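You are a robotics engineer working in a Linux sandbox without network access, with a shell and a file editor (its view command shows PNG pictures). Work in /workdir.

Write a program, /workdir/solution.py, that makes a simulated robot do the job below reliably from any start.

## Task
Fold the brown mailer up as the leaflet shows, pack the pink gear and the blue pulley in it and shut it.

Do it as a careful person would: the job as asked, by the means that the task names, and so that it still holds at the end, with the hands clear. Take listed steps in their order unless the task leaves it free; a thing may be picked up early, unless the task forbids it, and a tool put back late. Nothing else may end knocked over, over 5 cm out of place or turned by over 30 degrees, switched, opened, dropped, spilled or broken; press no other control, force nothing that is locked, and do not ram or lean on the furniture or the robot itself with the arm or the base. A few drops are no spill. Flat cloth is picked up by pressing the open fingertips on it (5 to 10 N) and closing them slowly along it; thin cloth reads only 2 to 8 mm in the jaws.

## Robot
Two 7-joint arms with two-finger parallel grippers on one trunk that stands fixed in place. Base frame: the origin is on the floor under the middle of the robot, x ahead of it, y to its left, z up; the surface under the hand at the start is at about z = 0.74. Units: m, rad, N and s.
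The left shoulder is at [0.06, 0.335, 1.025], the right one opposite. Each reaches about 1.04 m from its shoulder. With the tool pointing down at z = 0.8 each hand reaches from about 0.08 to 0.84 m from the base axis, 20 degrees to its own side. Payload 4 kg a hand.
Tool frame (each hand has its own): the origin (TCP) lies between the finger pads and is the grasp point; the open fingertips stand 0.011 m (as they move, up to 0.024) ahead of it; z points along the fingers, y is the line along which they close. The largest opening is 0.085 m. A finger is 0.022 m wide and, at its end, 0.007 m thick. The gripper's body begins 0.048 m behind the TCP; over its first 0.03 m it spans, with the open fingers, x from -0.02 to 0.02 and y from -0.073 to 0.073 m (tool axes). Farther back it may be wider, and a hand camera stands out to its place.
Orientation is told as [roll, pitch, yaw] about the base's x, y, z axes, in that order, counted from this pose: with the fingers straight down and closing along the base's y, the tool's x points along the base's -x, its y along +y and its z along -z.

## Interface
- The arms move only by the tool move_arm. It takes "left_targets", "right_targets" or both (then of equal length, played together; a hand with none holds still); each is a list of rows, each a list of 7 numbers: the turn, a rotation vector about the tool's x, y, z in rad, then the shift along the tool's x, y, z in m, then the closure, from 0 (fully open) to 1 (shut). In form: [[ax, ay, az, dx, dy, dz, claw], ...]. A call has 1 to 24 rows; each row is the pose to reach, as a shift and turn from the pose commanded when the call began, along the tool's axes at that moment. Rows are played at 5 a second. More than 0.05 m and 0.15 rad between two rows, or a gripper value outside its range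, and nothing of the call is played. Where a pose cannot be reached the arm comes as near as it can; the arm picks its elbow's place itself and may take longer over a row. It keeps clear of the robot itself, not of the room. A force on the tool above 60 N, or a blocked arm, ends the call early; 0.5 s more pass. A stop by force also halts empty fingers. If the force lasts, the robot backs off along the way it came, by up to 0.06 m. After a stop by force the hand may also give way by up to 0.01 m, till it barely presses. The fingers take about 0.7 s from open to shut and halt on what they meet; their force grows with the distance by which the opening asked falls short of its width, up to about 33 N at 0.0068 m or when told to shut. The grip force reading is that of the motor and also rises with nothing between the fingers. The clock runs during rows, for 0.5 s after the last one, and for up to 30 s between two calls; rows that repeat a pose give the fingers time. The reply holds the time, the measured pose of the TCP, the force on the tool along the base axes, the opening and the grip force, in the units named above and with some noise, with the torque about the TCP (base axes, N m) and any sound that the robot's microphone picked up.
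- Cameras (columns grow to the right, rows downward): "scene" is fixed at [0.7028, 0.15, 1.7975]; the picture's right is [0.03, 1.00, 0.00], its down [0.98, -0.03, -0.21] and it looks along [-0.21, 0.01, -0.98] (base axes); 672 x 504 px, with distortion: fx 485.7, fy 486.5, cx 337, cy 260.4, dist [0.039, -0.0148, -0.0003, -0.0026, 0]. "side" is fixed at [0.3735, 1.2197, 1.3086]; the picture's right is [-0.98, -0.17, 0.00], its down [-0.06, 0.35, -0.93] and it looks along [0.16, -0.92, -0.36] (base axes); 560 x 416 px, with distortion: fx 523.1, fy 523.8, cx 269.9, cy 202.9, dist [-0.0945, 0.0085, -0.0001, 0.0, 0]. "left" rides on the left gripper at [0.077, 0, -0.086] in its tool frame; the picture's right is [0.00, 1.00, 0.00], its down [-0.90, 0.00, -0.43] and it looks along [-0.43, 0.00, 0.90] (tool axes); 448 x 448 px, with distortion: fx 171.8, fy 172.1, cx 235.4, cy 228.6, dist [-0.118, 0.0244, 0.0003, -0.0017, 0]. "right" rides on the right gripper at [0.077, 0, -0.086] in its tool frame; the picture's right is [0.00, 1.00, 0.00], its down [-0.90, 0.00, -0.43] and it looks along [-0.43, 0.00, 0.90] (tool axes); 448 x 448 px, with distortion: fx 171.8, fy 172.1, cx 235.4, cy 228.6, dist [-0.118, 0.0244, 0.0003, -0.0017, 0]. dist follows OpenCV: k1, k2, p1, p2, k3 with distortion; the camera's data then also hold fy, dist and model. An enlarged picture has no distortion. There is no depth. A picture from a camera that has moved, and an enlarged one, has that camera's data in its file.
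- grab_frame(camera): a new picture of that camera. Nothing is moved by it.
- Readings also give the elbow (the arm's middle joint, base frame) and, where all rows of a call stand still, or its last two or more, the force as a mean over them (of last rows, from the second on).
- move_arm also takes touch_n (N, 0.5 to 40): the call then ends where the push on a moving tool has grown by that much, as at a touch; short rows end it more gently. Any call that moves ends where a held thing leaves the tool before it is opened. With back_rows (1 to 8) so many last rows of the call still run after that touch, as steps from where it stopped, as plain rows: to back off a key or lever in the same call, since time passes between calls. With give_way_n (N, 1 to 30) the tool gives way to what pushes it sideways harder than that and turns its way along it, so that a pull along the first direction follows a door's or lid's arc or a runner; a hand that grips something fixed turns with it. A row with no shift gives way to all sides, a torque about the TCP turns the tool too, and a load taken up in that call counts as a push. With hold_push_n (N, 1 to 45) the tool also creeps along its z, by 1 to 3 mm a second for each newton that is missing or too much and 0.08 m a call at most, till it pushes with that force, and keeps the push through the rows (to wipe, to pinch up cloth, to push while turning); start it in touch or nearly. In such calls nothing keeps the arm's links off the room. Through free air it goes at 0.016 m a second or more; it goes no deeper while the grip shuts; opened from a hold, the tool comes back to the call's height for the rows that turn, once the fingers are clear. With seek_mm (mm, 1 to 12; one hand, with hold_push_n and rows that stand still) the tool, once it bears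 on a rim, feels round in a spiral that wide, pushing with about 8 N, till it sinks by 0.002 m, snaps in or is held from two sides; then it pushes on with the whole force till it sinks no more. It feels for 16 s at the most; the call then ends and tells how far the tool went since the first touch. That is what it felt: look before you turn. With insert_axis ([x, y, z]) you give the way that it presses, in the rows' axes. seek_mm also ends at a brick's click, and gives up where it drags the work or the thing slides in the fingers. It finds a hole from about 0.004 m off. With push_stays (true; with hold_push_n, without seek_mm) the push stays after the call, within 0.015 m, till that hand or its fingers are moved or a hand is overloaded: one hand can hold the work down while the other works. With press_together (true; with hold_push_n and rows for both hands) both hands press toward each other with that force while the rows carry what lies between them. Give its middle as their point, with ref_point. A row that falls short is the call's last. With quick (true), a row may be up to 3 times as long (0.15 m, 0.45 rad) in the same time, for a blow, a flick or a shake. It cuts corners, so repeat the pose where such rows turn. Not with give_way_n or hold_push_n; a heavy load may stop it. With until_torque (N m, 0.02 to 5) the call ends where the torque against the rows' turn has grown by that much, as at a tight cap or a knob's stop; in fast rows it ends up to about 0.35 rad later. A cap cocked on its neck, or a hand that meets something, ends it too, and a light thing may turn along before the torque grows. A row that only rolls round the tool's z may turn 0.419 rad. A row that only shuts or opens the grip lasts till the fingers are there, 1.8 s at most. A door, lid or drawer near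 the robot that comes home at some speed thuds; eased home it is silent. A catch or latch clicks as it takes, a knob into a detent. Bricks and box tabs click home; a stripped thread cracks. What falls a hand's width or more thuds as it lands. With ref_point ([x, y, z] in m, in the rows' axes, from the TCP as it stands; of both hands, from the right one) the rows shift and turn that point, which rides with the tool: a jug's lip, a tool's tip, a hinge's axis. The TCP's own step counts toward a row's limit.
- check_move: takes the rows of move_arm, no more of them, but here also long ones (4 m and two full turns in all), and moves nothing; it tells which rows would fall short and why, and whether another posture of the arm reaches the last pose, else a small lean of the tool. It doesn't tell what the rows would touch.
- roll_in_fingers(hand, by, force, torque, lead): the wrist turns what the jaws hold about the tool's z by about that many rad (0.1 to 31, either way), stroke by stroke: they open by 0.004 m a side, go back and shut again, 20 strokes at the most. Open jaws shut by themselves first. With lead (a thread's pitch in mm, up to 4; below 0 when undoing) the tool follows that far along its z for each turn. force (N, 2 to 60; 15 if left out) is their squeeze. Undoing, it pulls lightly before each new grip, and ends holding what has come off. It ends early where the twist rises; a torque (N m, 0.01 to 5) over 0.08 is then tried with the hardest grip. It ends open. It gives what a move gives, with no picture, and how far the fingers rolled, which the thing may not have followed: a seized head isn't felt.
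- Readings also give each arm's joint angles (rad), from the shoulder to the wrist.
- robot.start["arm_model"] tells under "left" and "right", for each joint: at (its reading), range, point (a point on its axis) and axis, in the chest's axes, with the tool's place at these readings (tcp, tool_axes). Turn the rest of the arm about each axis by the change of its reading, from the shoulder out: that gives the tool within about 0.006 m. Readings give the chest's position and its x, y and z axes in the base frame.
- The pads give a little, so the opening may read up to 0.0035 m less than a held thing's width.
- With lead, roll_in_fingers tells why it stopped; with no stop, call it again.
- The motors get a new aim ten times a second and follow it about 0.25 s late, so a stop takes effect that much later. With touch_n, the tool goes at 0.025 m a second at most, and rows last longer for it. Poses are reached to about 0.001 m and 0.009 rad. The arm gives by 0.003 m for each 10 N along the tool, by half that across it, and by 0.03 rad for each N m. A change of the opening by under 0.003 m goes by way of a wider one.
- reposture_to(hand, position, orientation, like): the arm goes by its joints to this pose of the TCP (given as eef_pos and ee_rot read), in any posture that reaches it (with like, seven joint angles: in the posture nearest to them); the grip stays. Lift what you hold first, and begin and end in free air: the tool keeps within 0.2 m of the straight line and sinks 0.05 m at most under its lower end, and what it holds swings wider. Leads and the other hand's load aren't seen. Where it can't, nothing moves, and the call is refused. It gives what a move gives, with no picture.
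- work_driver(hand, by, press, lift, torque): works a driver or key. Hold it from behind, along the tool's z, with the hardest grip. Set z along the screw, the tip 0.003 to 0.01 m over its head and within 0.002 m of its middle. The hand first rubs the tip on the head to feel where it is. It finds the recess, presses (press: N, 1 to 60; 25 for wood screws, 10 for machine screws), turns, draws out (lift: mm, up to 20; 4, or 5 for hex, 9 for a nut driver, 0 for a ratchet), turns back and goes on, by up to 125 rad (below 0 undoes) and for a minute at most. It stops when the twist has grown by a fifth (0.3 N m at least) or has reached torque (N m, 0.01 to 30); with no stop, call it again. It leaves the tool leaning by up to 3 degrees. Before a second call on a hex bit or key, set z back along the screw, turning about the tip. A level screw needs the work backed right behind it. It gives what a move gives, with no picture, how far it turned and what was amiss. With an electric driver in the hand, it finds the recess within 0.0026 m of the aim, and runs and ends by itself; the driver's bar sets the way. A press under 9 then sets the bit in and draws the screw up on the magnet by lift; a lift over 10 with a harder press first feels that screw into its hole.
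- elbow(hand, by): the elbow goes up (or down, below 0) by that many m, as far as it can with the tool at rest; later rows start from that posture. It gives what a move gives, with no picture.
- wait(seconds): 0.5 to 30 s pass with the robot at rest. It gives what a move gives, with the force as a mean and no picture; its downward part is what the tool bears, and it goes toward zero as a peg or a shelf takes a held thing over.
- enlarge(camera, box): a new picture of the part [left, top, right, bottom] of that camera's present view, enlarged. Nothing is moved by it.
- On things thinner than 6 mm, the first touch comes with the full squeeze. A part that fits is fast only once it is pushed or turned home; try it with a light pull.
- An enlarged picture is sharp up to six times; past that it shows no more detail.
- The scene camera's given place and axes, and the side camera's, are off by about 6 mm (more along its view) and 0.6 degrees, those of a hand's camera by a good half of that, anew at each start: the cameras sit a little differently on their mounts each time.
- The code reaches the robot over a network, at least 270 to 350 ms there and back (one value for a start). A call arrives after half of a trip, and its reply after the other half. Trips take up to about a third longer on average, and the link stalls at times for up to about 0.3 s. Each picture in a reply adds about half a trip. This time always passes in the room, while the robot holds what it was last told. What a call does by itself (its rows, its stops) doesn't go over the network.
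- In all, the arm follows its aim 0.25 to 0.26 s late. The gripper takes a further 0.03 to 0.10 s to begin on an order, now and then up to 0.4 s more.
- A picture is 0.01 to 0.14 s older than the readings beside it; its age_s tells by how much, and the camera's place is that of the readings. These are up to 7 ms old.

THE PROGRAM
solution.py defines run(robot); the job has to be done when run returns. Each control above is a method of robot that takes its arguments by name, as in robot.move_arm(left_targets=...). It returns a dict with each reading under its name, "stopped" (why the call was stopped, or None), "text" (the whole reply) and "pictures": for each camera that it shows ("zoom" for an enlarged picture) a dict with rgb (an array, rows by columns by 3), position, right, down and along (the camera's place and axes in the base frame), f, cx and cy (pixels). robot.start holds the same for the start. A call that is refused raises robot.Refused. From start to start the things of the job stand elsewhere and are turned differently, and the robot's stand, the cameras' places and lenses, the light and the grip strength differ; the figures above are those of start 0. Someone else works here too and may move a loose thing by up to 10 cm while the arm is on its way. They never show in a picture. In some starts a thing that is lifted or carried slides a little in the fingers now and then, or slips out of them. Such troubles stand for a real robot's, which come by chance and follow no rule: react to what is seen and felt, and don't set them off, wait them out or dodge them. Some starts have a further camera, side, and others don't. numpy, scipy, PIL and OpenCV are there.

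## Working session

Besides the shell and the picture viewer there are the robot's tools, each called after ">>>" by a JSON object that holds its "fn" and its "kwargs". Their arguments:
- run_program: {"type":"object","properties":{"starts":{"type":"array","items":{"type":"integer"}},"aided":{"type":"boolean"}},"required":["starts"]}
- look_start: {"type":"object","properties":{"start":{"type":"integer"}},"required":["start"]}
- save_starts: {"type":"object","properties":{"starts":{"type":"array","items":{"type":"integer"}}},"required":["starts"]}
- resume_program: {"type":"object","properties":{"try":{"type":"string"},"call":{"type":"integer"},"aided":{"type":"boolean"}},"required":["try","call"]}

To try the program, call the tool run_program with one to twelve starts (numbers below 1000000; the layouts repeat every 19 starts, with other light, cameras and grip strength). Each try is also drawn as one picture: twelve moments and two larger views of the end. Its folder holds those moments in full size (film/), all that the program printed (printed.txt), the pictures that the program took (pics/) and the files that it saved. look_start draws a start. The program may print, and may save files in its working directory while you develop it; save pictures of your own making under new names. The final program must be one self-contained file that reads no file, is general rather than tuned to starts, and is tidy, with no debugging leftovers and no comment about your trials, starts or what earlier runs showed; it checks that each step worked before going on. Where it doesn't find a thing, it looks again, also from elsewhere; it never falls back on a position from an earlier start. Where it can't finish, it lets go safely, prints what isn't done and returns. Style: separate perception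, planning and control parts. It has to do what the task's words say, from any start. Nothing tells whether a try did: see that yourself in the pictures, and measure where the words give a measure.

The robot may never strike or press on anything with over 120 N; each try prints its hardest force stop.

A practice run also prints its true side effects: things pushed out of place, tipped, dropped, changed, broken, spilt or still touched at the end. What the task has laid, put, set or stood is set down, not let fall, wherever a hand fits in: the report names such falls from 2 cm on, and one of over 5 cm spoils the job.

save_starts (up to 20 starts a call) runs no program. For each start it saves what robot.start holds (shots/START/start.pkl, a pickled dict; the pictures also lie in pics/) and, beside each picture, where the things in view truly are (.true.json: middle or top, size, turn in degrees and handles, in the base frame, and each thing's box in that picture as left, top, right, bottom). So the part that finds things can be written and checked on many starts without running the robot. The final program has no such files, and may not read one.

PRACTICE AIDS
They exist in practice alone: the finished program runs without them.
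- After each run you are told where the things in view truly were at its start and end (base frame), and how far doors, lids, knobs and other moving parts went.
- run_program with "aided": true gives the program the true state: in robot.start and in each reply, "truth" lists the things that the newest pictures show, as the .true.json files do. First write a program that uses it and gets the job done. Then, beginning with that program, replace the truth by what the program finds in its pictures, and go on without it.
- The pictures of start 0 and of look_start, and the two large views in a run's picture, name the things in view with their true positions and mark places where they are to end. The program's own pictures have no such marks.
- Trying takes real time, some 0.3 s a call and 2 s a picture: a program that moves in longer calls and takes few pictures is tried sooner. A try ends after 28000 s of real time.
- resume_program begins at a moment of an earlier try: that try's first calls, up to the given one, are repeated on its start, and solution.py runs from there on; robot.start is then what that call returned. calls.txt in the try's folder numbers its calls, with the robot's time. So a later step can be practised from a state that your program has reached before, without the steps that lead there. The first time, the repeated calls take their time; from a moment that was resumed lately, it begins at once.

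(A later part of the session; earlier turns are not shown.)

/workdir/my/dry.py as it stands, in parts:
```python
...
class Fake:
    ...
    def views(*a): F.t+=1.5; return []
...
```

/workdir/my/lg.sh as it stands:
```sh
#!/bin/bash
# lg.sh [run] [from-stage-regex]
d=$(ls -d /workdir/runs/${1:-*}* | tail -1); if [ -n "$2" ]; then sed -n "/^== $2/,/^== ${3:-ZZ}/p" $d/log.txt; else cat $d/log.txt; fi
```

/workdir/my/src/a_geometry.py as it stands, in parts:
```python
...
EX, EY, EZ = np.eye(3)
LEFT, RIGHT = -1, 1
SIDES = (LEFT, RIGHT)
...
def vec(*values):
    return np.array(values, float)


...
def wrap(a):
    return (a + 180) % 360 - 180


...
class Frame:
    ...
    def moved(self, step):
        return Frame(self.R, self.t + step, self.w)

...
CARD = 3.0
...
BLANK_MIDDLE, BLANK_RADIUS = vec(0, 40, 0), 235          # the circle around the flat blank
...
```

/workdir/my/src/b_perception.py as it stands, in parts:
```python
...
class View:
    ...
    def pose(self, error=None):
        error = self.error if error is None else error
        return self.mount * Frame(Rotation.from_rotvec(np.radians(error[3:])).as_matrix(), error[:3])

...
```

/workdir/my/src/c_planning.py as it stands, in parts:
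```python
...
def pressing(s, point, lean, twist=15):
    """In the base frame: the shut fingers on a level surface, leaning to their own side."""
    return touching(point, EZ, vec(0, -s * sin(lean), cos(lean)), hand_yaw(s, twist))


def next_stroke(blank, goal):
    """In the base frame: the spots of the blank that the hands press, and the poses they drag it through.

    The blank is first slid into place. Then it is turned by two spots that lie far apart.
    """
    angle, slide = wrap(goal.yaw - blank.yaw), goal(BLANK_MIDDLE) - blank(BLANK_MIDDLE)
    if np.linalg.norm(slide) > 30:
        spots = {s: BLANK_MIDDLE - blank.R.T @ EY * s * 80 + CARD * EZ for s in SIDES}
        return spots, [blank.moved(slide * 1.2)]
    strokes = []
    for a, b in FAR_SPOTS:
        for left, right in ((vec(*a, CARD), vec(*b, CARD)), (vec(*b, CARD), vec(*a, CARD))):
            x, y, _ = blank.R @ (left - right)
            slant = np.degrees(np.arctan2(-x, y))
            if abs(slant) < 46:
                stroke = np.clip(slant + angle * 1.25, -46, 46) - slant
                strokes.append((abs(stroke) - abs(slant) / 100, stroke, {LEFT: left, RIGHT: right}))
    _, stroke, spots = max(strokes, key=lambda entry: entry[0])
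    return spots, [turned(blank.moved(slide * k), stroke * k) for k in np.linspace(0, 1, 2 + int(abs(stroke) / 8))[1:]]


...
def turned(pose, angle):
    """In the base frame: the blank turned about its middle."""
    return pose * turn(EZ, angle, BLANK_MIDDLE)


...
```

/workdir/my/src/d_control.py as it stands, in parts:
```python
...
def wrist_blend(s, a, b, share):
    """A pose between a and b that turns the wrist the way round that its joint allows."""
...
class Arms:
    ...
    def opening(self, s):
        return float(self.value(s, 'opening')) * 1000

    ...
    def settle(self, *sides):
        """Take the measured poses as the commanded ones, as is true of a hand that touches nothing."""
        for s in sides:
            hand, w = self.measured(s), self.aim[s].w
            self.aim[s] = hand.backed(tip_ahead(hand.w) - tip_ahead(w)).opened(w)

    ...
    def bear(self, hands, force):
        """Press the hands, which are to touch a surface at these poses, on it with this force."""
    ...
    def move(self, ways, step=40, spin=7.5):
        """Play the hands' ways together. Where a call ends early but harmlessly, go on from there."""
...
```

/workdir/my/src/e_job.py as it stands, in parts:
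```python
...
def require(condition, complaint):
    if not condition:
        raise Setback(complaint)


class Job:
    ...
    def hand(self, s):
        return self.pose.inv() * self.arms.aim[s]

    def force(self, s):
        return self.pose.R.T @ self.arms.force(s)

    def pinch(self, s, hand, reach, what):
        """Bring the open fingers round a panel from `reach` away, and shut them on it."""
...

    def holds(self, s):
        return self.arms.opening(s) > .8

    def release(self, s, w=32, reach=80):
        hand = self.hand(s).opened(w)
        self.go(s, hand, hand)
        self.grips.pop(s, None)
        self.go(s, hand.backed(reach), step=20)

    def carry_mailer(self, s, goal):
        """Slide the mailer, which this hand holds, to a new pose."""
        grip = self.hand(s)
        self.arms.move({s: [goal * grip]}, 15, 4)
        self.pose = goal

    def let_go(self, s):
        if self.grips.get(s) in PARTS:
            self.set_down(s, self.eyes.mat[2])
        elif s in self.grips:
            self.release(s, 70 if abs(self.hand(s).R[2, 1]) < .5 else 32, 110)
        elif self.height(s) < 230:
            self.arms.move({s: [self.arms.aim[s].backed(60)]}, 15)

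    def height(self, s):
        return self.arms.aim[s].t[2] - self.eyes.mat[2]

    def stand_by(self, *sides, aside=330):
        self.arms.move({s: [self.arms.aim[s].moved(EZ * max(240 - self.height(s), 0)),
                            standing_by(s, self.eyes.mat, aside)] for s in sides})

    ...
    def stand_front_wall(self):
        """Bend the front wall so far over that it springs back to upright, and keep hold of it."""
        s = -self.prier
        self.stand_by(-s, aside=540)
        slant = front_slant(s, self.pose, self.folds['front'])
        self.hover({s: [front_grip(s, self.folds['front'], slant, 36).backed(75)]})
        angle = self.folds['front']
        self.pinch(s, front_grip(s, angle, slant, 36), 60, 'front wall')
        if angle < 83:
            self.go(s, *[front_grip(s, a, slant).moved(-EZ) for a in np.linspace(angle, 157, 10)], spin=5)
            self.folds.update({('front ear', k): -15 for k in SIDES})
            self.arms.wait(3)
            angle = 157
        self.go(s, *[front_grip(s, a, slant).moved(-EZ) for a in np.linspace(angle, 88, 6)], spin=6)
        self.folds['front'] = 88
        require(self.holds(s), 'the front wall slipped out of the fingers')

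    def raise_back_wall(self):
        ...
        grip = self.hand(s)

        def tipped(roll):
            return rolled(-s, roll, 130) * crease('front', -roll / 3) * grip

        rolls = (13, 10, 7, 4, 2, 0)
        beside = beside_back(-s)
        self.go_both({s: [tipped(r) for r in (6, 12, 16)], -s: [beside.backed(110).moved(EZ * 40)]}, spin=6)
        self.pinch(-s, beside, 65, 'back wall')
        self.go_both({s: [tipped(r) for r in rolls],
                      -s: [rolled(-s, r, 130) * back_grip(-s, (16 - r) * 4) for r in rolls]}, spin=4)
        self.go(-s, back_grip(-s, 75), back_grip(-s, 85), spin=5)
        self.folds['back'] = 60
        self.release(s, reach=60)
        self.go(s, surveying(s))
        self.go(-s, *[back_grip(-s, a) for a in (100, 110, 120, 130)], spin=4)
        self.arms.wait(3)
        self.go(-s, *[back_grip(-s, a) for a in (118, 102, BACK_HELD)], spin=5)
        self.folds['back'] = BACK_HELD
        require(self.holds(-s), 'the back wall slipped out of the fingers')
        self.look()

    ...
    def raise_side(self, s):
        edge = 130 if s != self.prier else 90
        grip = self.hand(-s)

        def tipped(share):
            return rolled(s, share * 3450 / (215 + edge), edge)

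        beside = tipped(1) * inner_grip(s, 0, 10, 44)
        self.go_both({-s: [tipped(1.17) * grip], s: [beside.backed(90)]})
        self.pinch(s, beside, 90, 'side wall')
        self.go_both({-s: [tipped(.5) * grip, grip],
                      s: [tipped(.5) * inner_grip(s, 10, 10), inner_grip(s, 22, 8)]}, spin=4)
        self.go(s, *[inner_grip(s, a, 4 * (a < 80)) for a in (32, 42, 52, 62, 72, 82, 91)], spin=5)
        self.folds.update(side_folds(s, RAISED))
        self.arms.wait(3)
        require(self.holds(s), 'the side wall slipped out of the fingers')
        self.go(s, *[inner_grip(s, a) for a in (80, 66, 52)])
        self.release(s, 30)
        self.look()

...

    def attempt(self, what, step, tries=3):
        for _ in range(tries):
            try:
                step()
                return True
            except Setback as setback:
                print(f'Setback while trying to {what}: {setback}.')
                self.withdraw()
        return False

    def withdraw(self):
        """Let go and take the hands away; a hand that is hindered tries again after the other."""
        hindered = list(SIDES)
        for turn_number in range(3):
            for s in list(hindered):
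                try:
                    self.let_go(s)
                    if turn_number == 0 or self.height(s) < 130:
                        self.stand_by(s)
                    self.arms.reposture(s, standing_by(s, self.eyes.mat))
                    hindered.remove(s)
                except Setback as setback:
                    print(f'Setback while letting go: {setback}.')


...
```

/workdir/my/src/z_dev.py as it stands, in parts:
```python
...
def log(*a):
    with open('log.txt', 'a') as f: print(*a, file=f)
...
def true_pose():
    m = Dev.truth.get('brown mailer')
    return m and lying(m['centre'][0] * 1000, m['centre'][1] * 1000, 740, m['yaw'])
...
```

>>> {"fn": "resume_program", "kwargs": {"try": "070_start38003", "call": 103, "aided": true}}

```text
start 38003: the program ran to its end; ended at 167 s after 3 calls; force stops 0; side effects: mailer front is still touched; picture: runs/071_start38003/film.png
truly, at the start (base frame, m): brown mailer middle [0.488, -0.082, 0.741], turned -58.0 degrees; pink gear middle [0.369, 0.232, 0.748], turned 98.0 degrees; brown mailer inside top [0.491, -0.08, 0.743], turned -58.0 degrees; blue pulley middle [0.483, -0.364, 0.748], turned 163.0 degrees; brown mailer right front ear middle [0.477, -0.216, 0.741], turned to -0.0 degrees (shut 90.0, open 0.0); brown mailer right outer wall middle [0.551, -0.183, 0.741], turned to -0.0 degrees (shut 90.0, open 0.0); brown mailer right wall top middle [0.57, -0.212, 0.741], turned to -0.0 degrees (shut 90.0, open 0.0); brown mailer right inner wall middle [0.587, -0.239, 0.741], turned to -0.0 degrees (shut 90.0, open 0.0); brown mailer front wall middle [0.419, -0.126, 0.741], turned to 0.0 degrees (shut 90.0, open 0.0); brown mailer right back ear middle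 [0.613, -0.13, 0.741], turned to 0.0 degrees (shut 90.0, open 0.0); brown mailer left back ear middle [0.499, 0.052, 0.741], turned to 0.0 degrees (shut 90.0, open 0.0); brown mailer left wall top middle [0.406, 0.047, 0.741], turned to -0.0 degrees (shut 90.0, open 0.0); brown mailer left inner wall middle [0.389, 0.075, 0.741], turned to -0.0 degrees (shut 90.0, open 0.0); brown mailer left outer wall middle [0.424, 0.018, 0.741], turned to -0.0 degrees (shut 90.0, open 0.0); brown mailer back wall middle [0.557, -0.038, 0.741], turned to -0.0 degrees (shut 90.0, open 0.0); brown mailer left lid wing middle [0.572, 0.088, 0.741], turned to 0.0 degrees (shut 90.0, open 0.0)
truly, at the end (base frame, m): brown mailer middle [0.435, -0.078, 0.746], turned -88.0 degrees; pink gear middle [0.369, 0.232, 0.748], turned 98.0 degrees; brown mailer inside top [0.439, -0.078, 0.747], turned -88.0 degrees; blue pulley middle [0.653, -0.336, 0.748], turned 163.0 degrees; brown mailer right back ear middle [0.519, -0.183, 0.748], turned to 0.8 degrees (shut 90.0, open 0.0); brown mailer front wall middle [0.38, -0.079, 0.776], turned to 82.0 degrees (shut 90.0, open 0.0); brown mailer left front ear middle [0.371, 0.028, 0.771], turned to -14.5 degrees (shut 90.0, open 0.0); brown mailer right lid wing middle [0.601, -0.172, 0.747], turned to 0.3 degrees (shut 90.0, open 0.0); brown mailer right outer wall middle [0.439, -0.197, 0.749], turned to 0.6 degrees (shut 90.0, open 0.0); brown mailer back wall middle [0.517, -0.075, 0.745], turned to 0.1 degrees (shut 90.0, open 0.0); brown mailer left outer wall middle [0.431, 0.041, 0.743], turned to 0.8 degrees (shut 90.0, open 0.0); brown mailer right wall top middle [0.44, -0.231, 0.751], turned to 0.8 degrees (shut 90.0, open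 0.0); brown mailer lid middle [0.597, -0.073, 0.744], turned to 0.3 degrees (shut 90.0, open 0.0); brown mailer left wall top middle [0.43, 0.075, 0.742], turned to 1.0 degrees (shut 90.0, open 0.0); brown mailer right inner wall middle [0.441, -0.263, 0.753], turned to 0.8 degrees (shut 90.0, open 0.0); brown mailer right front ear middle [0.378, -0.186, 0.778], turned to -14.5 degrees (shut 90.0, open 0.0)
truly, parts that move: brown mailer right front ear turns from 90 (shut) to 0 (open) degrees: -0 at the start, -33.4 to 0.3 on the way, -14.5 at the end; brown mailer right outer wall turns from 90 (shut) to 0 (open) degrees: -0 at the start, -0 to 0.6 on the way, 0.6 at the end; brown mailer right wall top turns from 90 (shut) to 0 (open) degrees: -0 at the start, -0 to 0.8 on the way, 0.8 at the end; brown mailer right inner wall turns from 90 (shut) to 0 (open) degrees: -0 at the start, -0 to 0.8 on the way, 0.8 at the end; brown mailer front wall turns from 90 (shut) to 0 (open) degrees: 0 at the start, 0 to 150.1 on the way, 82 at the end; brown mailer right back ear turns from 90 (shut) to 0 (open) degrees: 0 at the start, 0 to 0.8 on the way, 0.8 at the end; brown mailer left back ear turns from 90 (shut) to 0 (open) degrees: 0 at the start, 0 to 2.8 on the way, 1.1 at the end; brown mailer left wall top turns from 90 (shut) to 0 (open) degrees: -0 at the start, -0.1 to 1 on the way, 1 at the end
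```

```bash
cd /workdir/runs && ls 071_start38003/pics; grep -h "stand_fro:332" 069*/log.txt 070*/log.txt | cut -c1-100; python3 - <<'E'
from PIL import Image
import glob
a=sorted(glob.glob('/workdir/runs/071_start38003/pics/*left.png'))[-1]; b=sorted(glob.glob('/workdir/runs/071_start38003/pics/*right.png'))[-1]
c=[f for f in sorted(glob.glob('/workdir/runs/070_start38003/pics/*left.png')) if 95<int(f.split('/')[-1][:3])<101]
print(a,b,c)
out=Image.new('RGB',(448*3,448))
for i,f in enumerate([c[-1],a,b]): out.paste(Image.open(f),(448*i,0))
out.save('/workdir/my/v.png')
E
```

```text
128_scene.json
128_scene.png
129_left.json
129_left.png
130_right.json
130_right.png
120 raise_bac:346>stand_fro:332 l[-45 -25 23]F[1 -3 18]w5.8
93 raise_bac:346>stand_fro:332 l[-45 -25 23]F[-2 -2 21]w5.7
106 raise_bac:346>stand_fro:332 l[-45 -26 23]F[-4 -3 20]w5.8
107 raise_bac:346>stand_fro:332 l[-44 -25 23]F[0 -1 17]w5.5
94 raise_bac:346>stand_fro:332 l[-45 -26 22]F[1 -3 22]w5.8j56=-0.4,0.05
78 raise_bac:346>stand_fro:332 l[-46 -25 23]F[0 -5 22]w5.3j56=-0.1,0.10
117 raise_bac:346>stand_fro:332 l[-45 -25 23]F[-2 -1 21]w5.0
56 raise_bac:346>stand_fro:332 l[-45 -26 23]F[-3 -3 20]w5.5
94 raise_bac:346>stand_fro:332 l[-45 -27 23]F[-2 -3 22]w5.9
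107 raise_bac:346>stand_fro:332 r[45 -26 22]F[1 -4 23]w6.1
95 raise_bac:346>stand_fro:332 r[44 -26 23]F[2 -3 20]w6.4
124 raise_bac:346>stand_fro:332 l[-45 -26 22]F[1 -3 23]w4.9
94 raise_bac:346>stand_fro:332 r[45 -25 23]F[-1 -1 20]w5.1
124 raise_bac:346>stand_fro:332 r[44 -21 27]F[2 -3 20]w4.4
117 raise_bac:346>stand_fro:332 r[45 -25 22]F[0 -3 24]w5.1
92 raise_bac:346>stand_fro:332 l[-45 -26 23]F[0 -3 21]w6.0
132 raise_bac:346>stand_fro:332 l[-48 -30 18]F[1 1 6]w3.1
104 raise_bac:346>stand_fro:332 l[-44 -25 22]F[-2 -4 24]w5.7
91 raise_bac:346>stand_fro:332 l[-46 -25 22]F[-1 -5 24]w6.6
81 raise_bac:346>stand_fro:332 r[45 -25 23]F[-1 -2 21]w4.7
/workdir/runs/071_start38003/pics/129_left.png /workdir/runs/071_start38003/pics/130_right.png ['/workdir/runs/070_start38003/pics/099_left.png']
```

View /workdir/my/v.png

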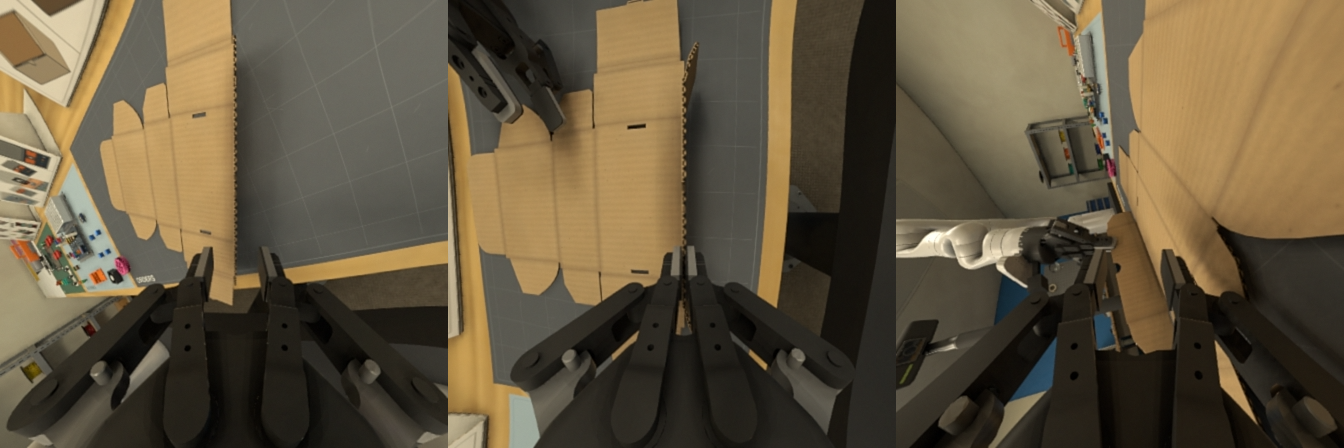

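```bash
cd /workdir/runs && for d in 069* 070*; do echo "$d picks=$(grep -c 'pick_up:180' $d/log.txt) hovers=$(grep -c 'pick_up:169' $d/log.txt) seeks=$(grep -c 'seek:' $d/log.txt) w=$(grep 'pick_up:180\|pack:2[12]' $d/log.txt | grep -o 'w[0-9.]*' | tr '\n' ' ' | cut -c1-120)"; done | cut -c1-170; grep -h FIT 069*/log.txt 070*/log.txt | python3 -c "
import sys,re
for l in sys.stdin:
    v=[float(x) for x in re.search(r'shift\[(.*?)\]',l).group(1).split()]
    if (v[0]**2+v[1]**2)**.5>9 and 'lay_ready:262' not in l: print(l[:110].rstrip())
" | head -30
```

```text
069_start1000 picks=4 hovers=4 seeks=0 w=w48.5 w47.5 w60.0 w59.8 w74.4 w74.4 w48.4 w48.4 w48.4 w48.4 w48.4 w57.1 w60.5 w59.8 w74.2 w74.2 w47.9 w47.9 w47.9 w47.9 
069_start1001 picks=3 hovers=3 seeks=0 w=w48.6 w60.1 w60.6 w74.4 w74.4 w48.3 w48.3 w48.3 w48.3 w48.3 w57.3 w60.1 w60.6 w74.4 w74.4 w47.6 w47.6 w47.6 w47.6 w47.6 
069_start1002 picks=3 hovers=3 seeks=0 w=w48.5 w60.1 w60.1 w74.2 w73.4 w48.7 w48.7 w48.7 w48.7 w48.7 w57.6 w60.3 w60.1 w74.5 w74.5 w47.8 w47.8 w47.8 w47.8 w47.8 
069_start1003 picks=4 hovers=4 seeks=0 w=w48.7 w46.2 w60.1 w60.5 w74.5 w74.5 w48.9 w48.9 w48.9 w48.9 w48.9 w56.8 w59.7 w60.5 w73.9 w73.9 w46.3 w46.3 w46.3 w46.3 
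069_start1004 picks=4 hovers=4 seeks=0 w=w48.9 w46.4 w60.1 w60.2 w74.1 w74.1 w49.1 w49.1 w49.1 w49.1 w49.1 w57.7 w60.2 w60.2 w74.5 w74.5 w47.2 w47.2 w47.2 w47.2 
069_start1005 picks=2 hovers=2 seeks=0 w=w60.1 w60.3 w74.3 w74.3 w48.8 w48.8 w48.8 w48.8 w48.8 w57.4 w59.8 w60.3 w74.3 w74.3 w48.1 w48.1 w48.1 w48.1 w48.1 w56.9 
069_start1006 picks=4 hovers=4 seeks=0 w=w48.7 w46.5 w60.4 w60.4 w74.7 w74.7 w48.2 w48.2 w48.2 w48.2 w48.2 w57.0 w60.3 w60.4 w74.5 w74.5 w47.0 w47.0 w47.0 w47.0 
069_start1007 picks=2 hovers=2 seeks=0 w=w60.6 w60.1 w73.9 w73.9 w48.6 w48.6 w48.6 w48.6 w48.6 w57.6 w60.1 w60.1 w74.5 w74.5 w48.1 w48.1 w48.1 w48.1 w48.1 w56.8 
069_start1008 picks=3 hovers=3 seeks=0 w=w48.7 w61.0 w60.0 w75.1 w75.1 w48.7 w48.7 w48.2 w48.2 w48.2 w57.4 w59.9 w60.0 w74.0 w74.0 w47.4 w47.4 w47.2 w47.2 w47.2 
069_start1009 picks=3 hovers=3 seeks=0 w=w48.1 w60.0 w60.0 w74.8 w74.8 w48.8 w48.8 w48.8 w48.8 w48.8 w56.5 w60.8 w60.0 w74.4 w74.4 w47.7 w47.7 w47.7 w47.7 w47.7 
070_start114007 picks=3 hovers=3 seeks=0 w=w47.7 w59.9 w60.2 w74.7 w74.7 w48.8 w48.8 w48.8 w48.8 w48.8 w57.7 w59.5 w60.2 w74.2 w74.2 w47.6 w47.6 w47.6 w47.6 w47.6 
070_start133008 picks=3 hovers=3 seeks=0 w=w48.6 w60.7 w60.7 w74.8 w74.8 w48.5 w48.5 w48.5 w48.5 w48.5 w57.7 w60.3 w60.7 w74.3 w74.3 w47.0 w47.0 w47.0 w47.0 w47.0 
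070_start152009 picks=4 hovers=4 seeks=0 w=w48.5 w48.3 w60.3 w59.5 w74.7 w74.7 w48.6 w48.6 w48.6 w48.6 w48.6 w57.2 w59.8 w59.5 w74.0 w74.0 w47.6 w47.6 w47.6 w47.6 
070_start171010 picks=3 hovers=3 seeks=0 w=w48.8 w59.9 w60.5 w74.0 w74.0 w48.7 w48.7 w48.7 w48.7 w48.7 w57.0 w60.2 w60.5 w74.6 w74.6 w46.9 w46.9 w47.0 w47.0 w47.0 
070_start190011 picks=4 hovers=4 seeks=0 w=w48.4 w46.5 w59.9 w60.6 w74.2 w73.8 w48.3 w48.3 w48.3 w48.3 w48.3 w57.4 w59.7 w60.6 w74.3 w74.3 w47.1 w47.1 w47.1 w47.1 
070_start38003 picks=3 hovers=3 seeks=0 w=w48.0 w59.9 w60.3 w74.7 w74.7 w48.5 w48.5 w48.5 w48.5 w48.5 w57.4 w60.6 w60.3 w74.4 w74.4 w47.9 w47.9 w47.9 w47.9 w47.9 
070_start57004 picks=3 hovers=3 seeks=0 w=w48.9 w59.9 w60.0 w73.7 w73.7 w48.8 w48.8 w48.8 w48.8 w48.8 w57.3 w59.6 w60.0 w74.2 w74.2 w47.5 w47.5 w47.5 w47.5 w47.5 
070_start76005 picks=3 hovers=3 seeks=0 w=w46.7 w60.0 w59.9 w73.9 w73.9 w49.0 w49.0 w49.0 w49.0 w49.0 w57.3 w60.1 w59.9 w74.4 w74.4 w47.4 w47.4 w47.4 w47.4 w47.4 
070_start95006 picks=3 hovers=3 seeks=0 w=w48.6 w60.3 w60.4 w74.3 w74.3 w48.4 w48.4 w48.4 w48.4 w48.4 w57.1 w59.9 w60.4 w73.8 w73.8 w46.5 w46.5 w46.5 w46.5 w46.5 
374 FIT shut_lid:585>lid_angle:566 ag0.99 shift[-0.6 -9.2 -0.3] back=91 lid=85 |
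346 FIT shut_lid:585>lid_angle:566 ag1.00 shift[0.6 -9.6 0] lid=85 |
367 FIT shut_lid:585>lid_angle:566 ag1.00 shift[0.1 -9.3 -0.6] lid=84 |
347 FIT shut_lid:585>lid_angle:566 ag1.00 shift[0.7 -10.6 -0.4] front=82 lid=84 |
370 FIT shut_lid:585>lid_angle:566 ag1.00 shift[-0.4 -9.7 -0.7] lid=85 |
45 FIT lay_ready:238 ag0.99 shift[2.7 14.2 -1.1]  |
377 FIT shut_lid:585>lid_angle:566 ag0.99 shift[2.6 -9.0 0] front=84 lid=85 |
348 FIT shut_lid:585>lid_angle:566 ag0.99 shift[-0.7 -10.1 0.4] lid=85 |
6 FIT survey:147>calibrate:153 ag1.00 shift[5.3 11.4 1.0]  |
377 FIT shut_lid:585>lid_angle:566 ag0.99 shift[0.6 -10.9 -0.9] front=85 back=90 lid=85 tuck=89 |
370 FIT shut_lid:585>lid_angle:566 ag0.99 shift[-2.0 -9.9 -0.5] lid=85 tuck=89 |
118 FIT stand_fro:328>hover:120 ag1.00 shift[-10.0 4.3 1.8] front=82 rfront ear=-14 |
161 FIT stand_fro:328>hover:120 ag0.99 shift[-11.5 39.4 -5.3] front=85 rfront ear=-12 |
353 FIT shut_lid:585>lid_angle:566 ag1.00 shift[-0.6 -9.7 -1.1] lid=85 |
350 FIT shut_lid:585>lid_angle:566 ag0.99 shift[1.7 -10.0 -0.2] front=86 lid=85 |
```

```bash
cd /workdir/my && cat > c3.py <<'E'
def fingers(pose, spots, z=0, lean=20):
    return {s: pressing(s, pose(spot) + z * EZ, lean) for s, spot in spots.items()}
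for name, lean, step in (('near', 20, 14), ('far', 20, 14), ('near', 20, 7), ('near', 8, 14)):
    stops = 0
    for i in range(8):
        self.eyes.views(('scene',)); self.pose = true_pose()
        if name == 'near': spots = {s: BLANK_MIDDLE - self.pose.R.T @ EY * s * 80 + CARD * EZ for s in SIDES}
        else: spots = {LEFT: vec(-102, 172, 3), RIGHT: vec(106, -78, 3)}
        slide = vec(.93, .43 * (1 if i % 4 < 2 else -1), 0) * 40 * (1 if i % 2 == 0 else -1)
        touch = fingers(self.pose, spots, 0, lean); end = self.pose.moved(slide)
        self.arms.move({s: [self.arms.aim[s].moved(EZ * 20), hand.moved(EZ * 30), hand.moved(EZ * 15)] for s, hand in touch.items()})
        try:
            self.arms.bear(touch, 8 * EZ)
            sunk = {s: self.arms.aim[s].t - touch[s].t for s in SIDES}
            self.arms.move({s: [fingers(end, spots, 0, lean)[s].moved(sunk[s])] for s in SIDES}, step)
        except Setback as e:
            stops += 1; self.arms.settle(*SIDES); log('STOP', name, i, str(e)[:40])
    log('RESULT', name, lean, step, stops)
E
python3 build.py run=070_start133008 call=33 code=c3.py
```

```text
resume 070_start133008 call 33
```

>>> {"fn": "resume_program", "kwargs": {"try": "070_start133008", "call": 33, "aided": true}}

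```text
start 133008: the program ran to its end; ended at 246 s after 152 calls; force stops 3, the hardest at 60 N; side effects: mailer is still touched; mailer back is still touched; picture: runs/072_start133008/film.png
truly, at the start (base frame, m): brown mailer middle [0.351, -0.033, 0.741], turned -54.0 degrees; pink gear middle [0.445, 0.259, 0.748], turned 57.0 degrees; brown mailer inside top [0.354, -0.03, 0.743], turned -54.0 degrees; blue pulley middle [0.495, -0.288, 0.748], turned 24.0 degrees; brown mailer tuck flap middle [0.544, 0.108, 0.741], turned to -0.0 degrees (shut 90.0, open 0.0); brown mailer left lid wing middle [0.424, 0.143, 0.741], turned to 0.0 degrees (shut 90.0, open 0.0); brown mailer right inner wall middle [0.46, -0.183, 0.741], turned to -0.0 degrees (shut 90.0, open 0.0); brown mailer lid middle [0.482, 0.063, 0.741], turned to -0.0 degrees (shut 90.0, open 0.0); brown mailer right wall top middle [0.441, -0.156, 0.741], turned to -0.0 degrees (shut 90.0, open 0.0); brown mailer right outer wall middle [0.421, -0.129, 0.741], turned to -0.0 degrees (shut 90.0, open 0.0); brown mailer left back ear middle [0.353, 0.102, 0.741], turned to 0.0 degrees (shut 90.0, open 0.0); brown mailer right back ear middle [0.479, -0.072, 0.741], turned to 0.0 degrees (shut 90.0, open 0.0); heat sink middle [0.43, 0.385, 0.746], turned -93.0 degrees; brown mailer right front ear middle [0.349, -0.167, 0.741], turned to -0.0 degrees (shut 90.0, open 0.0); brown mailer back wall middle [0.417, 0.016, 0.741], turned to -0.0 degrees (shut 90.0, open 0.0); refill coil middle [0.48, -0.405, 0.761], turned -90.0 degrees
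truly, at the end (base frame, m): brown mailer middle [0.352, -0.024, 0.741], turned -55.0 degrees; pink gear middle [0.604, 0.265, 0.748], turned 59.0 degrees; brown mailer inside top [0.356, -0.022, 0.743], turned -55.0 degrees; blue pulley middle [0.495, -0.288, 0.748], turned 24.0 degrees; brown mailer left back ear middle [0.357, 0.11, 0.742], turned to 1.4 degrees (shut 90.0, open 0.0); brown mailer right outer wall middle [0.421, -0.122, 0.742], turned to 0.2 degrees (shut 90.0, open 0.0); brown mailer back wall middle [0.42, 0.023, 0.741], turned to -0.0 degrees (shut 90.0, open 0.0); brown mailer right front ear middle [0.348, -0.159, 0.742], turned to 0.7 degrees (shut 90.0, open 0.0); brown mailer left lid wing middle [0.428, 0.15, 0.742], turned to 1.3 degrees (shut 90.0, open 0.0); brown mailer front wall middle [0.286, -0.071, 0.742], turned to 0.5 degrees (shut 90.0, open 0.0); brown mailer right wall top middle [0.44, -0.149, 0.742], turned to -0.1 degrees (shut 90.0, open 0.0); brown mailer left outer wall middle [0.284, 0.073, 0.742], turned to 0.1 degrees (shut 90.0, open 0.0); brown mailer right back ear middle [0.48, -0.066, 0.742], turned to 1.4 degrees (shut 90.0, open 0.0); brown mailer lid middle [0.485, 0.069, 0.741], turned to 0.0 degrees (shut 90.0, open 0.0); brown mailer left wall top middle [0.265, 0.101, 0.742], turned to -0.0 degrees (shut 90.0, open 0.0); brown mailer right inner wall middle [0.459, -0.176, 0.742], turned to -0.1 degrees (shut 90.0, open 0.0)
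truly, parts that move: brown mailer tuck flap turns from 90 (shut) to 0 (open) degrees: -0 at the start, -0 to 0.3 on the way, 0.3 at the end; brown mailer left lid wing turns from 90 (shut) to 0 (open) degrees: 0 at the start, 0 to 1.3 on the way, 1.3 at the end; brown mailer right inner wall turns from 90 (shut) to 0 (open) degrees: -0 at the start, -0.1 to -0 on the way, -0.1 at the end; brown mailer lid turns from 90 (shut) to 0 (open) degrees: -0 at the start, -0 to 0.1 on the way, 0 at the end; brown mailer right wall top turns from 90 (shut) to 0 (open) degrees: -0 at the start, -0.2 to -0 on the way, -0.1 at the end; brown mailer right outer wall turns from 90 (shut) to 0 (open) degrees: -0 at the start, -0 to 0.7 on the way, 0.2 at the end; brown mailer left back ear turns from 90 (shut) to 0 (open) degrees: 0 at the start, 0 to 1.4 on the way, 1.4 at the end; brown mailer right back ear turns from 90 (shut) to 0 (open) degrees: 0 at the start, 0 to 1.4 on the way, 1.4 at the end
```

```bash
cd /workdir/my && ./lg.sh | grep "STOP\|RESULT"
```

```text
STOP near 6 stopped in row 3 (left hand): the force 
STOP near 7 stopped in row 3 (left hand): the force 
RESULT near 20 14 2
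RESULT far 20 14 0
STOP near 4 stopped in row 6 (right hand): the force
RESULT near 20 7 1
RESULT near 8 14 0
```

```bash
cd /workdir/my && sed -i "s/(('near', 20, 14), ('far', 20, 14), ('near', 20, 7), ('near', 8, 14))/(('far', 20, 14), ('near', 8, 14), ('near', 20, 14))/; s/range(8)/range(24)/" c3.py && python3 build.py run=070_start133008 call=33 code=c3.py
```

```text
resume 070_start133008 call 33
```

>>> {"fn": "resume_program", "kwargs": {"try": "070_start133008", "call": 33, "aided": true}}

```text
start 133008: the program ran to its end; ended at 476 s after 325 calls; force stops 11, the hardest at 60 N; side effects: mailer is still touched; mailer back is still touched; picture: runs/073_start133008/film.png
truly, at the start (base frame, m): brown mailer middle [0.351, -0.033, 0.741], turned -54.0 degrees; pink gear middle [0.445, 0.259, 0.748], turned 57.0 degrees; brown mailer inside top [0.354, -0.03, 0.743], turned -54.0 degrees; blue pulley middle [0.495, -0.288, 0.748], turned 24.0 degrees; brown mailer tuck flap middle [0.544, 0.108, 0.741], turned to -0.0 degrees (shut 90.0, open 0.0); brown mailer left lid wing middle [0.424, 0.143, 0.741], turned to 0.0 degrees (shut 90.0, open 0.0); brown mailer right inner wall middle [0.46, -0.183, 0.741], turned to -0.0 degrees (shut 90.0, open 0.0); brown mailer lid middle [0.482, 0.063, 0.741], turned to -0.0 degrees (shut 90.0, open 0.0); brown mailer right wall top middle [0.441, -0.156, 0.741], turned to -0.0 degrees (shut 90.0, open 0.0); brown mailer right outer wall middle [0.421, -0.129, 0.741], turned to -0.0 degrees (shut 90.0, open 0.0); brown mailer left back ear middle [0.353, 0.102, 0.741], turned to 0.0 degrees (shut 90.0, open 0.0); brown mailer right back ear middle [0.479, -0.072, 0.741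], turned to 0.0 degrees (shut 90.0, open 0.0); heat sink middle [0.43, 0.385, 0.746], turned -93.0 degrees; brown mailer right front ear middle [0.349, -0.167, 0.741], turned to -0.0 degrees (shut 90.0, open 0.0); brown mailer back wall middle [0.417, 0.016, 0.741], turned to -0.0 degrees (shut 90.0, open 0.0); refill coil middle [0.48, -0.405, 0.761], turned -90.0 degrees
truly, at the end (base frame, m): brown mailer middle [0.263, 0.015, 0.741], turned -55.0 degrees; pink gear middle [0.604, 0.265, 0.748], turned 59.0 degrees; brown mailer inside top [0.266, 0.017, 0.743], turned -55.0 degrees; blue pulley middle [0.495, -0.288, 0.748], turned 24.0 degrees; brown mailer left back ear middle [0.267, 0.149, 0.742], turned to 1.3 degrees (shut 90.0, open 0.0); brown mailer right outer wall middle [0.332, -0.082, 0.742], turned to 0.1 degrees (shut 90.0, open 0.0); brown mailer back wall middle [0.33, 0.062, 0.741], turned to -0.0 degrees (shut 90.0, open 0.0); brown mailer right front ear middle [0.259, -0.12, 0.742], turned to 0.8 degrees (shut 90.0, open 0.0); brown mailer left lid wing middle [0.338, 0.19, 0.742], turned to 1.4 degrees (shut 90.0, open 0.0); brown mailer front wall middle [0.196, -0.033, 0.742], turned to 0.6 degrees (shut 90.0, open 0.0); brown mailer right wall top middle [0.351, -0.11, 0.742], turned to -0.1 degrees (shut 90.0, open 0.0); brown mailer left outer wall middle [0.194, 0.112, 0.742], turned to 0.2 degrees (shut 90.0, open 0.0); brown mailer lid middle [0.396, 0.109, 0.742], turned to 0.0 degrees (shut 90.0, open 0.0); brown mailer right back ear middle [0.391, -0.026, 0.742], turned to 1.3 degrees (shut 90.0, open 0.0); brown mailer left wall top middle [0.175, 0.139, 0.742], turned to 0.1 degrees (shut 90.0, open 0.0); brown mailer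 right inner wall middle [0.37, -0.137, 0.742], turned to -0.1 degrees (shut 90.0, open 0.0)
truly, parts that move: brown mailer tuck flap turns from 90 (shut) to 0 (open) degrees: -0 at the start, -0 to 0.3 on the way, 0.3 at the end; brown mailer left lid wing turns from 90 (shut) to 0 (open) degrees: 0 at the start, 0 to 1.4 on the way, 1.4 at the end; brown mailer right inner wall turns from 90 (shut) to 0 (open) degrees: -0 at the start, -0.2 to -0 on the way, -0.1 at the end; brown mailer lid turns from 90 (shut) to 0 (open) degrees: -0 at the start, -0 to 0.1 on the way, 0 at the end; brown mailer right wall top turns from 90 (shut) to 0 (open) degrees: -0 at the start, -0.2 to -0 on the way, -0.1 at the end; brown mailer right outer wall turns from 90 (shut) to 0 (open) degrees: -0 at the start, -0 to 0.6 on the way, 0.1 at the end; brown mailer left back ear turns from 90 (shut) to 0 (open) degrees: 0 at the start, 0 to 1.4 on the way, 1.3 at the end; brown mailer right back ear turns from 90 (shut) to 0 (open) degrees: 0 at the start, 0 to 1.4 on the way, 1.3 at the end
```

```bash
cd /workdir/my && ./lg.sh | grep -A1 "RESULT\|note" | cut -c1-120
```

```text
RESULT far 20 14 0
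143  l[-63 80 18] r[63 -1 17]
--
  note: stopped in row 2 (left hand): the force on the tool passed its limit at 60 N (the readings are from after the st
184  l[-61 87 4] r[62 4 4] m[1 8 0]
--
  note: stopped in row 2 (right hand): the force on the tool passed its limit at 60 N (the readings are from after the s
213  l[-64 82 4]F[0 -1 2] r[62 -1 4] m[3 1 0]
--
  note: stopped in row 3 (right hand): the force on the tool passed its limit at 60 N (the readings are from after the s
218  l[-93 61 4] r[32 -22 4] m[-24 -15 0]
--
  note: stopped in row 2 (right hand): the force on the tool passed its limit at 60 N (the readings are from after the s
231  l[-62 82 4]F[1 1 1] r[65 -1 4]F[1 0 3] m[3 1 0]
--
  note: stopped in row 3 (left hand): the force on the tool passed its limit at 60 N (the readings are from after the st
239  l[-64 88 4] r[65 10 4] m[1 9 0]
--
RESULT near 8 14 5
256  l[-61 77 20]j56=0.8,0.04 r[59 -2 19]j56=0.8,0.03
--
  note: stopped in row 3 (left hand): the force on the tool passed its limit at 60 N (the readings are from after the st
275  l[-57 108 5]j56=1.0,0.08 r[62 22 5]j56=1.0,0.10 m[3 24 -1]
--
  note: stopped in row 3 (right hand): the force on the tool passed its limit at 60 N (the readings are from after the s
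279  l[-61 69 5]F[0 -1 2]j56=1.0,-0.01 r[57 -10 5]j56=1.0,0.05 m[-1 -10 1]
--
  note: stopped in row 2 (left hand): the force on the tool passed its limit at 60 N (the readings are from after the st
283  l[-61 80 5]j56=1.0,0.01 r[61 -4 5]F[2 0 2]j56=1.0,0.02 m[4 2 1]
--
  note: stopped in row 3 (left hand): the force on the tool passed its limit at 60 N (the readings are from after the st
301  l[-44 90 5]F[-1 1 4]j56=1.1,-0.05 r[74 2 5]F[1 0 2]j56=1.1,0.02 m[15 6 1]
--
  note: stopped in row 3 (left hand): the force on the tool passed its limit at 60 N (the readings are from after the st
354  l[-39 91 5]F[-1 1 2]j56=1.7,0.20 r[79 8 6]j56=1.8,0.01 m[19 10 0]
--
  note: stopped in row 3 (left hand): the force on the tool passed its limit at 60 N (the readings are from after the st
358  l[-78 71 5]j56=1.9,0.37 r[34 -18 5]j56=1.2,-0.21 m[-18 -10 0]
--
RESULT near 20 14 6
```

```bash
cd /workdir/my && ./lg.sh | head -24 | cut -c1-120 | grep "m\["; cat dry.py | head -80
```

```text
37  l[-90 203 4]F[-2 -4 9] r[105 -40 4]F[1 -3 11] m[6 32 0]
42  l[-105 129 4]F[0 3 8] r[90 -112 4]F[0 2 9]j56=0.6,0.04 m[-6 -28 0]
46  l[-64 184 4]F[-3 -1 5] r[132 -56 4]F[-2 -3 8] m[27 14 -1]
50  l[-132 146 5]F[1 0 3] r[65 -96 4]F[2 0 7]j56=0.6,0.04 m[-28 -14 0]
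54  l[-90 203 5]F[-1 -3 7] r[105 -40 4]F[0 -5 12] m[6 31 1]
58  l[-105 127 4]F[0 3 7] r[90 -115 4]F[0 2 8]j56=0.6,0.06 m[-7 -31 -1]
64  l[-64 184 4]F[-5 -2 13] r[130 -59 5]F[-1 -2 5] m[28 15 0]
import sys,pickle,subprocess; sys.path.insert(0,'/workdir/my')
src='\n'.join(open('/workdir/my/src/'+n).read() for n in('a_geometry.py','b_perception.py','c_planning.py','d_control.py','e_job.py')); exec(src)
from col import truth
import traceback
class Fake:
    class Refused(Exception): pass
    def __init__(s,i):
        s.start=pickle.load(open(f'/workdir/shots/{i}/start.pkl','rb')); s.r=dict(s.start); s.t=0; s.worst={}
    def move_arm(s,**k):
        for n,rows in k.items():
            h=n[:-8]; R=Rotation.from_euler('xyz',s.r[h+'_ee_rot']).as_matrix()@FINGERS_DOWN; p=np.array(s.r[h+'_eef_pos']); last=np.zeros(7)
            for r in np.array(rows):
                assert np.linalg.norm(r[3:6]-last[3:6])<.05,('step',r,last); assert (Rotation.from_rotvec(r[:3])*Rotation.from_rotvec(last[:3]).inv()).magnitude()<.15; last=r
            s.r[h+'_eef_pos']=p+R@r[3:6]; s.r[h+'_ee_rot']=Rotation.from_matrix(R@Rotation.from_rotvec(r[:3]).as_matrix()@FINGERS_DOWN).as_euler('xyz'); s.r[h+'_opening']=(1-r[6])*.085
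        s.t+=len(rows)/5+.85; s.r.update(stopped=None,text=''); return dict(s.r)
    def reposture_to(s,hand,position,orientation,like):
        s.r[hand+'_eef_pos']=np.array(position); s.r[hand+'_ee_rot']=np.array(orientation); s.r.update(stopped=None,text=''); return dict(s.r)
    def wait(s,seconds): s.t+=seconds+.35; return dict(s.r)
def require(*a): pass
for i in map(int,sys.argv[1:]):
    T=truth(i); F=Fake(i); job=Job(F); m=T['brown mailer']; job.pose=lying(*np.array(m['centre'][:2])*1000,740,m['yaw'])
    job.eyes.take_bearings([View(c,F.start['pictures'][c],np.vstack([robot_spheres(job.arms.measured(s),job.arms.elbow(s),s) for s in SIDES]),np.zeros(6),job.eyes.mat) for c in('scene','left','right')])
    job.places={n:vec(*np.array(T[n]['centre'][:2])*1000,740) for n in PARTS}
    def views(*a): F.t+=1.5; return []
    job.eyes.views=views; job.locate=lambda *a:0; job.seek=lambda n:job.places[n]; job.calibrate=lambda *a:True; job.check_part=lambda s:None; job.feel_mat=lambda s:0
    job.arms.bear=lambda hands,f: job.arms.move({s:[h] for s,h in hands.items()})
    job.force=lambda s: vec(0,-12.01,0) if traceback.extract_stack()[-2].name=='pry' and 0 else vec(0,-sys._getframe(1).f_locals.get('force',0),0)
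    def which(ch,lead=0):
        k=0 if any(isinstance(n,tuple) and (n[0]=='outer' and n not in job.folds or n[0]!='outer') or n=='lid' for n in ch[0]) else len(ch)-1; job.folds.update(ch[k]); return k
    job.which=which
    play=job.arms.play; near={}
    def spy(rows):
        n=len(next(iter(rows.values())))
        for j in range(n):
            H={s:rows[s][j] if s in rows else job.arms.aim[s] for s in SIDES}; A,B=[robot_spheres(H[s],H[s]((0,0,-400)),s)[:20] for s in SIDES]
            d=(np.linalg.norm(A[:,None,:3]-B[:,:3],axis=2)-A[:,None,3]-B[:,3]).min()
            w=[f'{f.name}:{f.lineno}' for f in traceback.extract_stack() if f.name in Job.__dict__ and f.name[:2]!='go'][-1]
            for s in rows:
                L=np.linalg.norm(arm_span(s,H[s]))
                if L<250.5: near['S'+w]=min(near.get('S'+w,999),round(L))
                if L>715: near['L'+w]=max(near.get('L'+w,0),round(L))
            if d<-5:
                w=[f'{f.name}:{f.lineno}' for f in traceback.extract_stack() if f.name in Job.__dict__ and f.name[:2]!='go'][-1]; near[w]=min(near.get(w,99),round(d))
        return play(rows)
    job.arms.play=spy; ts=[]
    for s in SIDES: job.arms.reposture(s,standing_by(s,job.eyes.mat))
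    for what,step in job.steps()[1:]:
        step(); ts.append(round(F.t))
    job.withdraw(); print(i,job.prier,job.eyes.mat[:2],ts[-1],near)
```

```bash
cd /workdir/my && python3 - <<'E'
def sub(f,a,b):
    s=open('src/'+f).read(); assert s.count(a)==1,(f,a,s.count(a)); open('src/'+f,'w').write(s.replace(a,b))
sub('c_planning.py','''    The blank is first slid into place. Then it is turned by two spots that lie far apart.
    """
    angle, slide = wrap(goal.yaw - blank.yaw), goal(BLANK_MIDDLE) - blank(BLANK_MIDDLE)
    if np.linalg.norm(slide) > 30:
        spots = {s: BLANK_MIDDLE - blank.R.T @ EY * s * 80 + CARD * EZ for s in SIDES}
        return spots, [blank.moved(slide * 1.2)]
    strokes = []
''','''    The spots lie on two opposite flaps. The blank is first slid into place and then turned.
    """
    angle, slide = wrap(goal.yaw - blank.yaw), goal(BLANK_MIDDLE) - blank(BLANK_MIDDLE)
    distance = np.linalg.norm(slide)
    if distance > 30:
        angle, slide = 0, slide * min(1.2, 110 / distance)
    strokes = []
''')
sub('e_job.py','''        if angle < 83:
''','''        if angle < 77:
''')
sub('e_job.py','''    def holds(self, s):
        return self.arms.opening(s) > .8
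''','''    def pinch_tipped(self, s, hand, reach, what, level):
        """Pinch a panel that the other hand has lifted; after a miss, that hand sinks toward `level`."""
        try:
            self.pinch(s, hand, reach, what)
        except Setback:
            self.release(s, hand.w, reach + 30)
            start = self.arms.aim[-s]
            for share in (.25, .5, .75, 1):
                if self.force(-s)[2] < 4:
                    self.arms.move({-s: [wrist_blend(-s, start, self.pose * level, share)]})
            raise

    def holds(self, s):
        return self.arms.opening(s) > .8

    def check_grips(self):
        for s, what in self.grips.items():
            require(self.holds(s), f'the {what} slipped out of the fingers')
''')
sub('e_job.py','''        self.pose = goal

''','''        self.pose = goal
        self.check_grips()

''')
sub('e_job.py','''        require(self.holds(s), 'the front wall slipped out of the fingers')
''','''        self.check_grips()
''')
sub('e_job.py','''        require(self.holds(-s), 'the back wall slipped out of the fingers')
''','''        self.check_grips()
''')
sub('e_job.py','''        require(self.holds(s), 'the side wall slipped out of the fingers')
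''','''        self.check_grips()
''')
sub('e_job.py',"self.pinch(-s, beside, 65, 'back wall')","self.pinch_tipped(-s, beside, 65, 'back wall', grip)")
sub('e_job.py',"self.pinch(s, beside, 90, 'side wall')","self.pinch_tipped(s, beside, 90, 'side wall', grip)")
sub('e_job.py','def attempt(self, what, step, tries=3):','def attempt(self, what, step, tries=4):')
sub('e_job.py','''        """Let go and take the hands away; a hand that is hindered tries again after the other."""
        hindered = list(SIDES)
        for turn_number in range(3):
            for s in list(hindered):
                try:
                    self.let_go(s)
                    if turn_number == 0 or self.height(s) < 130:
                        self.stand_by(s)
''','''        """Let go and take the hands away; a hand that is hindered tries the other ways out after the other."""
        hindered = list(SIDES)
        for turn_number in range(3):
            for s in list(hindered):
                try:
                    if turn_number != 1 or s in self.grips:
                        self.let_go(s)
                    if turn_number == 0 or self.height(s) < 130:
                        self.stand_by(s)
''')
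E
grep -n "def withdraw" -A18 src/e_job.py; python3 dry.py 2>&1 | head -2; cd /workdir && python3 my/dry.py $(seq 0 18) 2>&1 | cut -c1-200
```

```text
624:    def withdraw(self):
625-        """Let go and take the hands away; a hand that is hindered tries the other ways out after the other."""
626-        hindered = list(SIDES)
627-        for turn_number in range(3):
628-            for s in list(hindered):
629-                try:
630-                    if turn_number != 1 or s in self.grips:
631-                        self.let_go(s)
632-                    if turn_number == 0 or self.height(s) < 130:
633-                        self.stand_by(s)
634-                    self.arms.reposture(s, standing_by(s, self.eyes.mat))
635-                    hindered.remove(s)
636-                except Setback as setback:
637-                    print(f'Setback while letting go: {setback}.')
638-
639-
640-def run(robot):
641-    job = Job(robot)
642-    steps = job.steps()
0 1 [548.  12.] 472 {}
1 1 [496. -40.] 501 {}
2 -1 [500. -32.] 522 {}
3 1 [500. -84.] 513 {}
4 1 [504.  64.] 515 {'Spack:1162': 250}
5 1 [448. -36.] 517 {}
6 -1 [496.  16.] 502 {}
7 -1 [548.  16.] 509 {}
8 1 [448.  16.] 511 {}
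9 -1 [496. -40.] 517 {}
10 -1 [748.  20.] 526 {'Lstand_by:1029': 732, 'Llay_ready:1206': 724, 'Llay_ready:1207': 731, 'Lpick_up:1116': 746, 'Lfold_wing:1451': 722}
11 -1 [448. -88.] 528 {}
12 1 [496. -84.] 529 {}
13 1 [500. -36.] 502 {}
14 1 [552. -36.] 514 {}
15 1 [452. -88.] 527 {}
16 1 [452. -32.] 515 {}
17 1 [456. -40.] 496 {'Spack:1162': 250}
18 1 [500. -32.] 530 {}
```

```bash
cd /workdir/my && python3 - <<'E'
src='\n'.join(open('/workdir/my/src/'+n).read() for n in('a_geometry.py','b_perception.py','c_planning.py','d_control.py','e_job.py')).split('\n')
for n in (1029,1116,1206,1207,1451): print(n,src[n-1])
E
grep -c "out of reach" /workdir/runs/070_start171010/log.txt; ./lg.sh 070_start171010 1 2 | grep -v "FIT\|256\|257" | cut -c1-130
```

```text
1029         self.arms.move({s: [self.arms.aim[s].moved(EZ * max(240 - self.height(s), 0)),
1116             self.arms.move({s: [self.arms.aim[s].moved(EZ * max(65 + high[2] - self.height(s), 0)),
1206             self.arms.move({s: [fingers(pose, spots)[s].moved(sunk[s]) for pose in way] for s in SIDES}, 14)
1207             self.arms.move({s: [fingers(way[-1], spots, z)[s] for z in (5, 70)] for s in SIDES}, 25)
1451         self.go(s, on_wing(s, 0, 14).backed(80))
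0
== 1 lay the blank ready call 6 t=7 first=1 pose [696 10 740 126] mat[768 16 740]
16 park:201>pick_up:169 l[224 -132 72]w74.3
20 park:201>pick_up:177 l[225 -135 6]w74.3
21 park:201>pick_up:180 l[225 -134 18]w48.8
22 lay_ready:242>park:203 l[156 -228 17]w48.8
23 park:205>set_down:194 l[156 -228 13]w48.8
24 park:205>set_down:194 l[156 -228 5]w48.8
25 park:205>set_down:196 l[155 -228 74]w74.2
26 park:206>stand_by:82 l[439 47 249]w60.5
30 lay_ready:252 l[61 -2 76] r[-59 86 76]
38 lay_ready:259 l[83 -23 5]F[-2 2 6] r[-33 61 4]F[-3 2 6]
39 lay_ready:260 l[85 -26 77] r[-32 61 75]
43 lay_ready:252 l[102 -70 75] r[-91 169 76]
51 lay_ready:259 l[156 74 4]F[0 -4 9] r[-155 16 2]F[-1 3 5]
52 lay_ready:260 l[155 78 77] r[-153 15 75]
56 lay_ready:252 l[0 -73 77] r[5 227 75]
64 lay_ready:259 l[69 -68 4]F[-3 -1 7] r[-118 177 4]F[2 3 5]
65 lay_ready:260 l[69 -66 75] r[-117 176 78]
69 lay_ready:252 l[4 -73 76] r[1 231 78]
77 lay_ready:259 l[21 -81 5]F[-1 1 5] r[-33 222 4]F[4 1 11]
78 lay_ready:260 l[20 -80 75] r[-41 218 76]
== 2 lift the front wall call 81 t=99 first=-1 pose [659 53 740 -167] mat[768 16 740]
```

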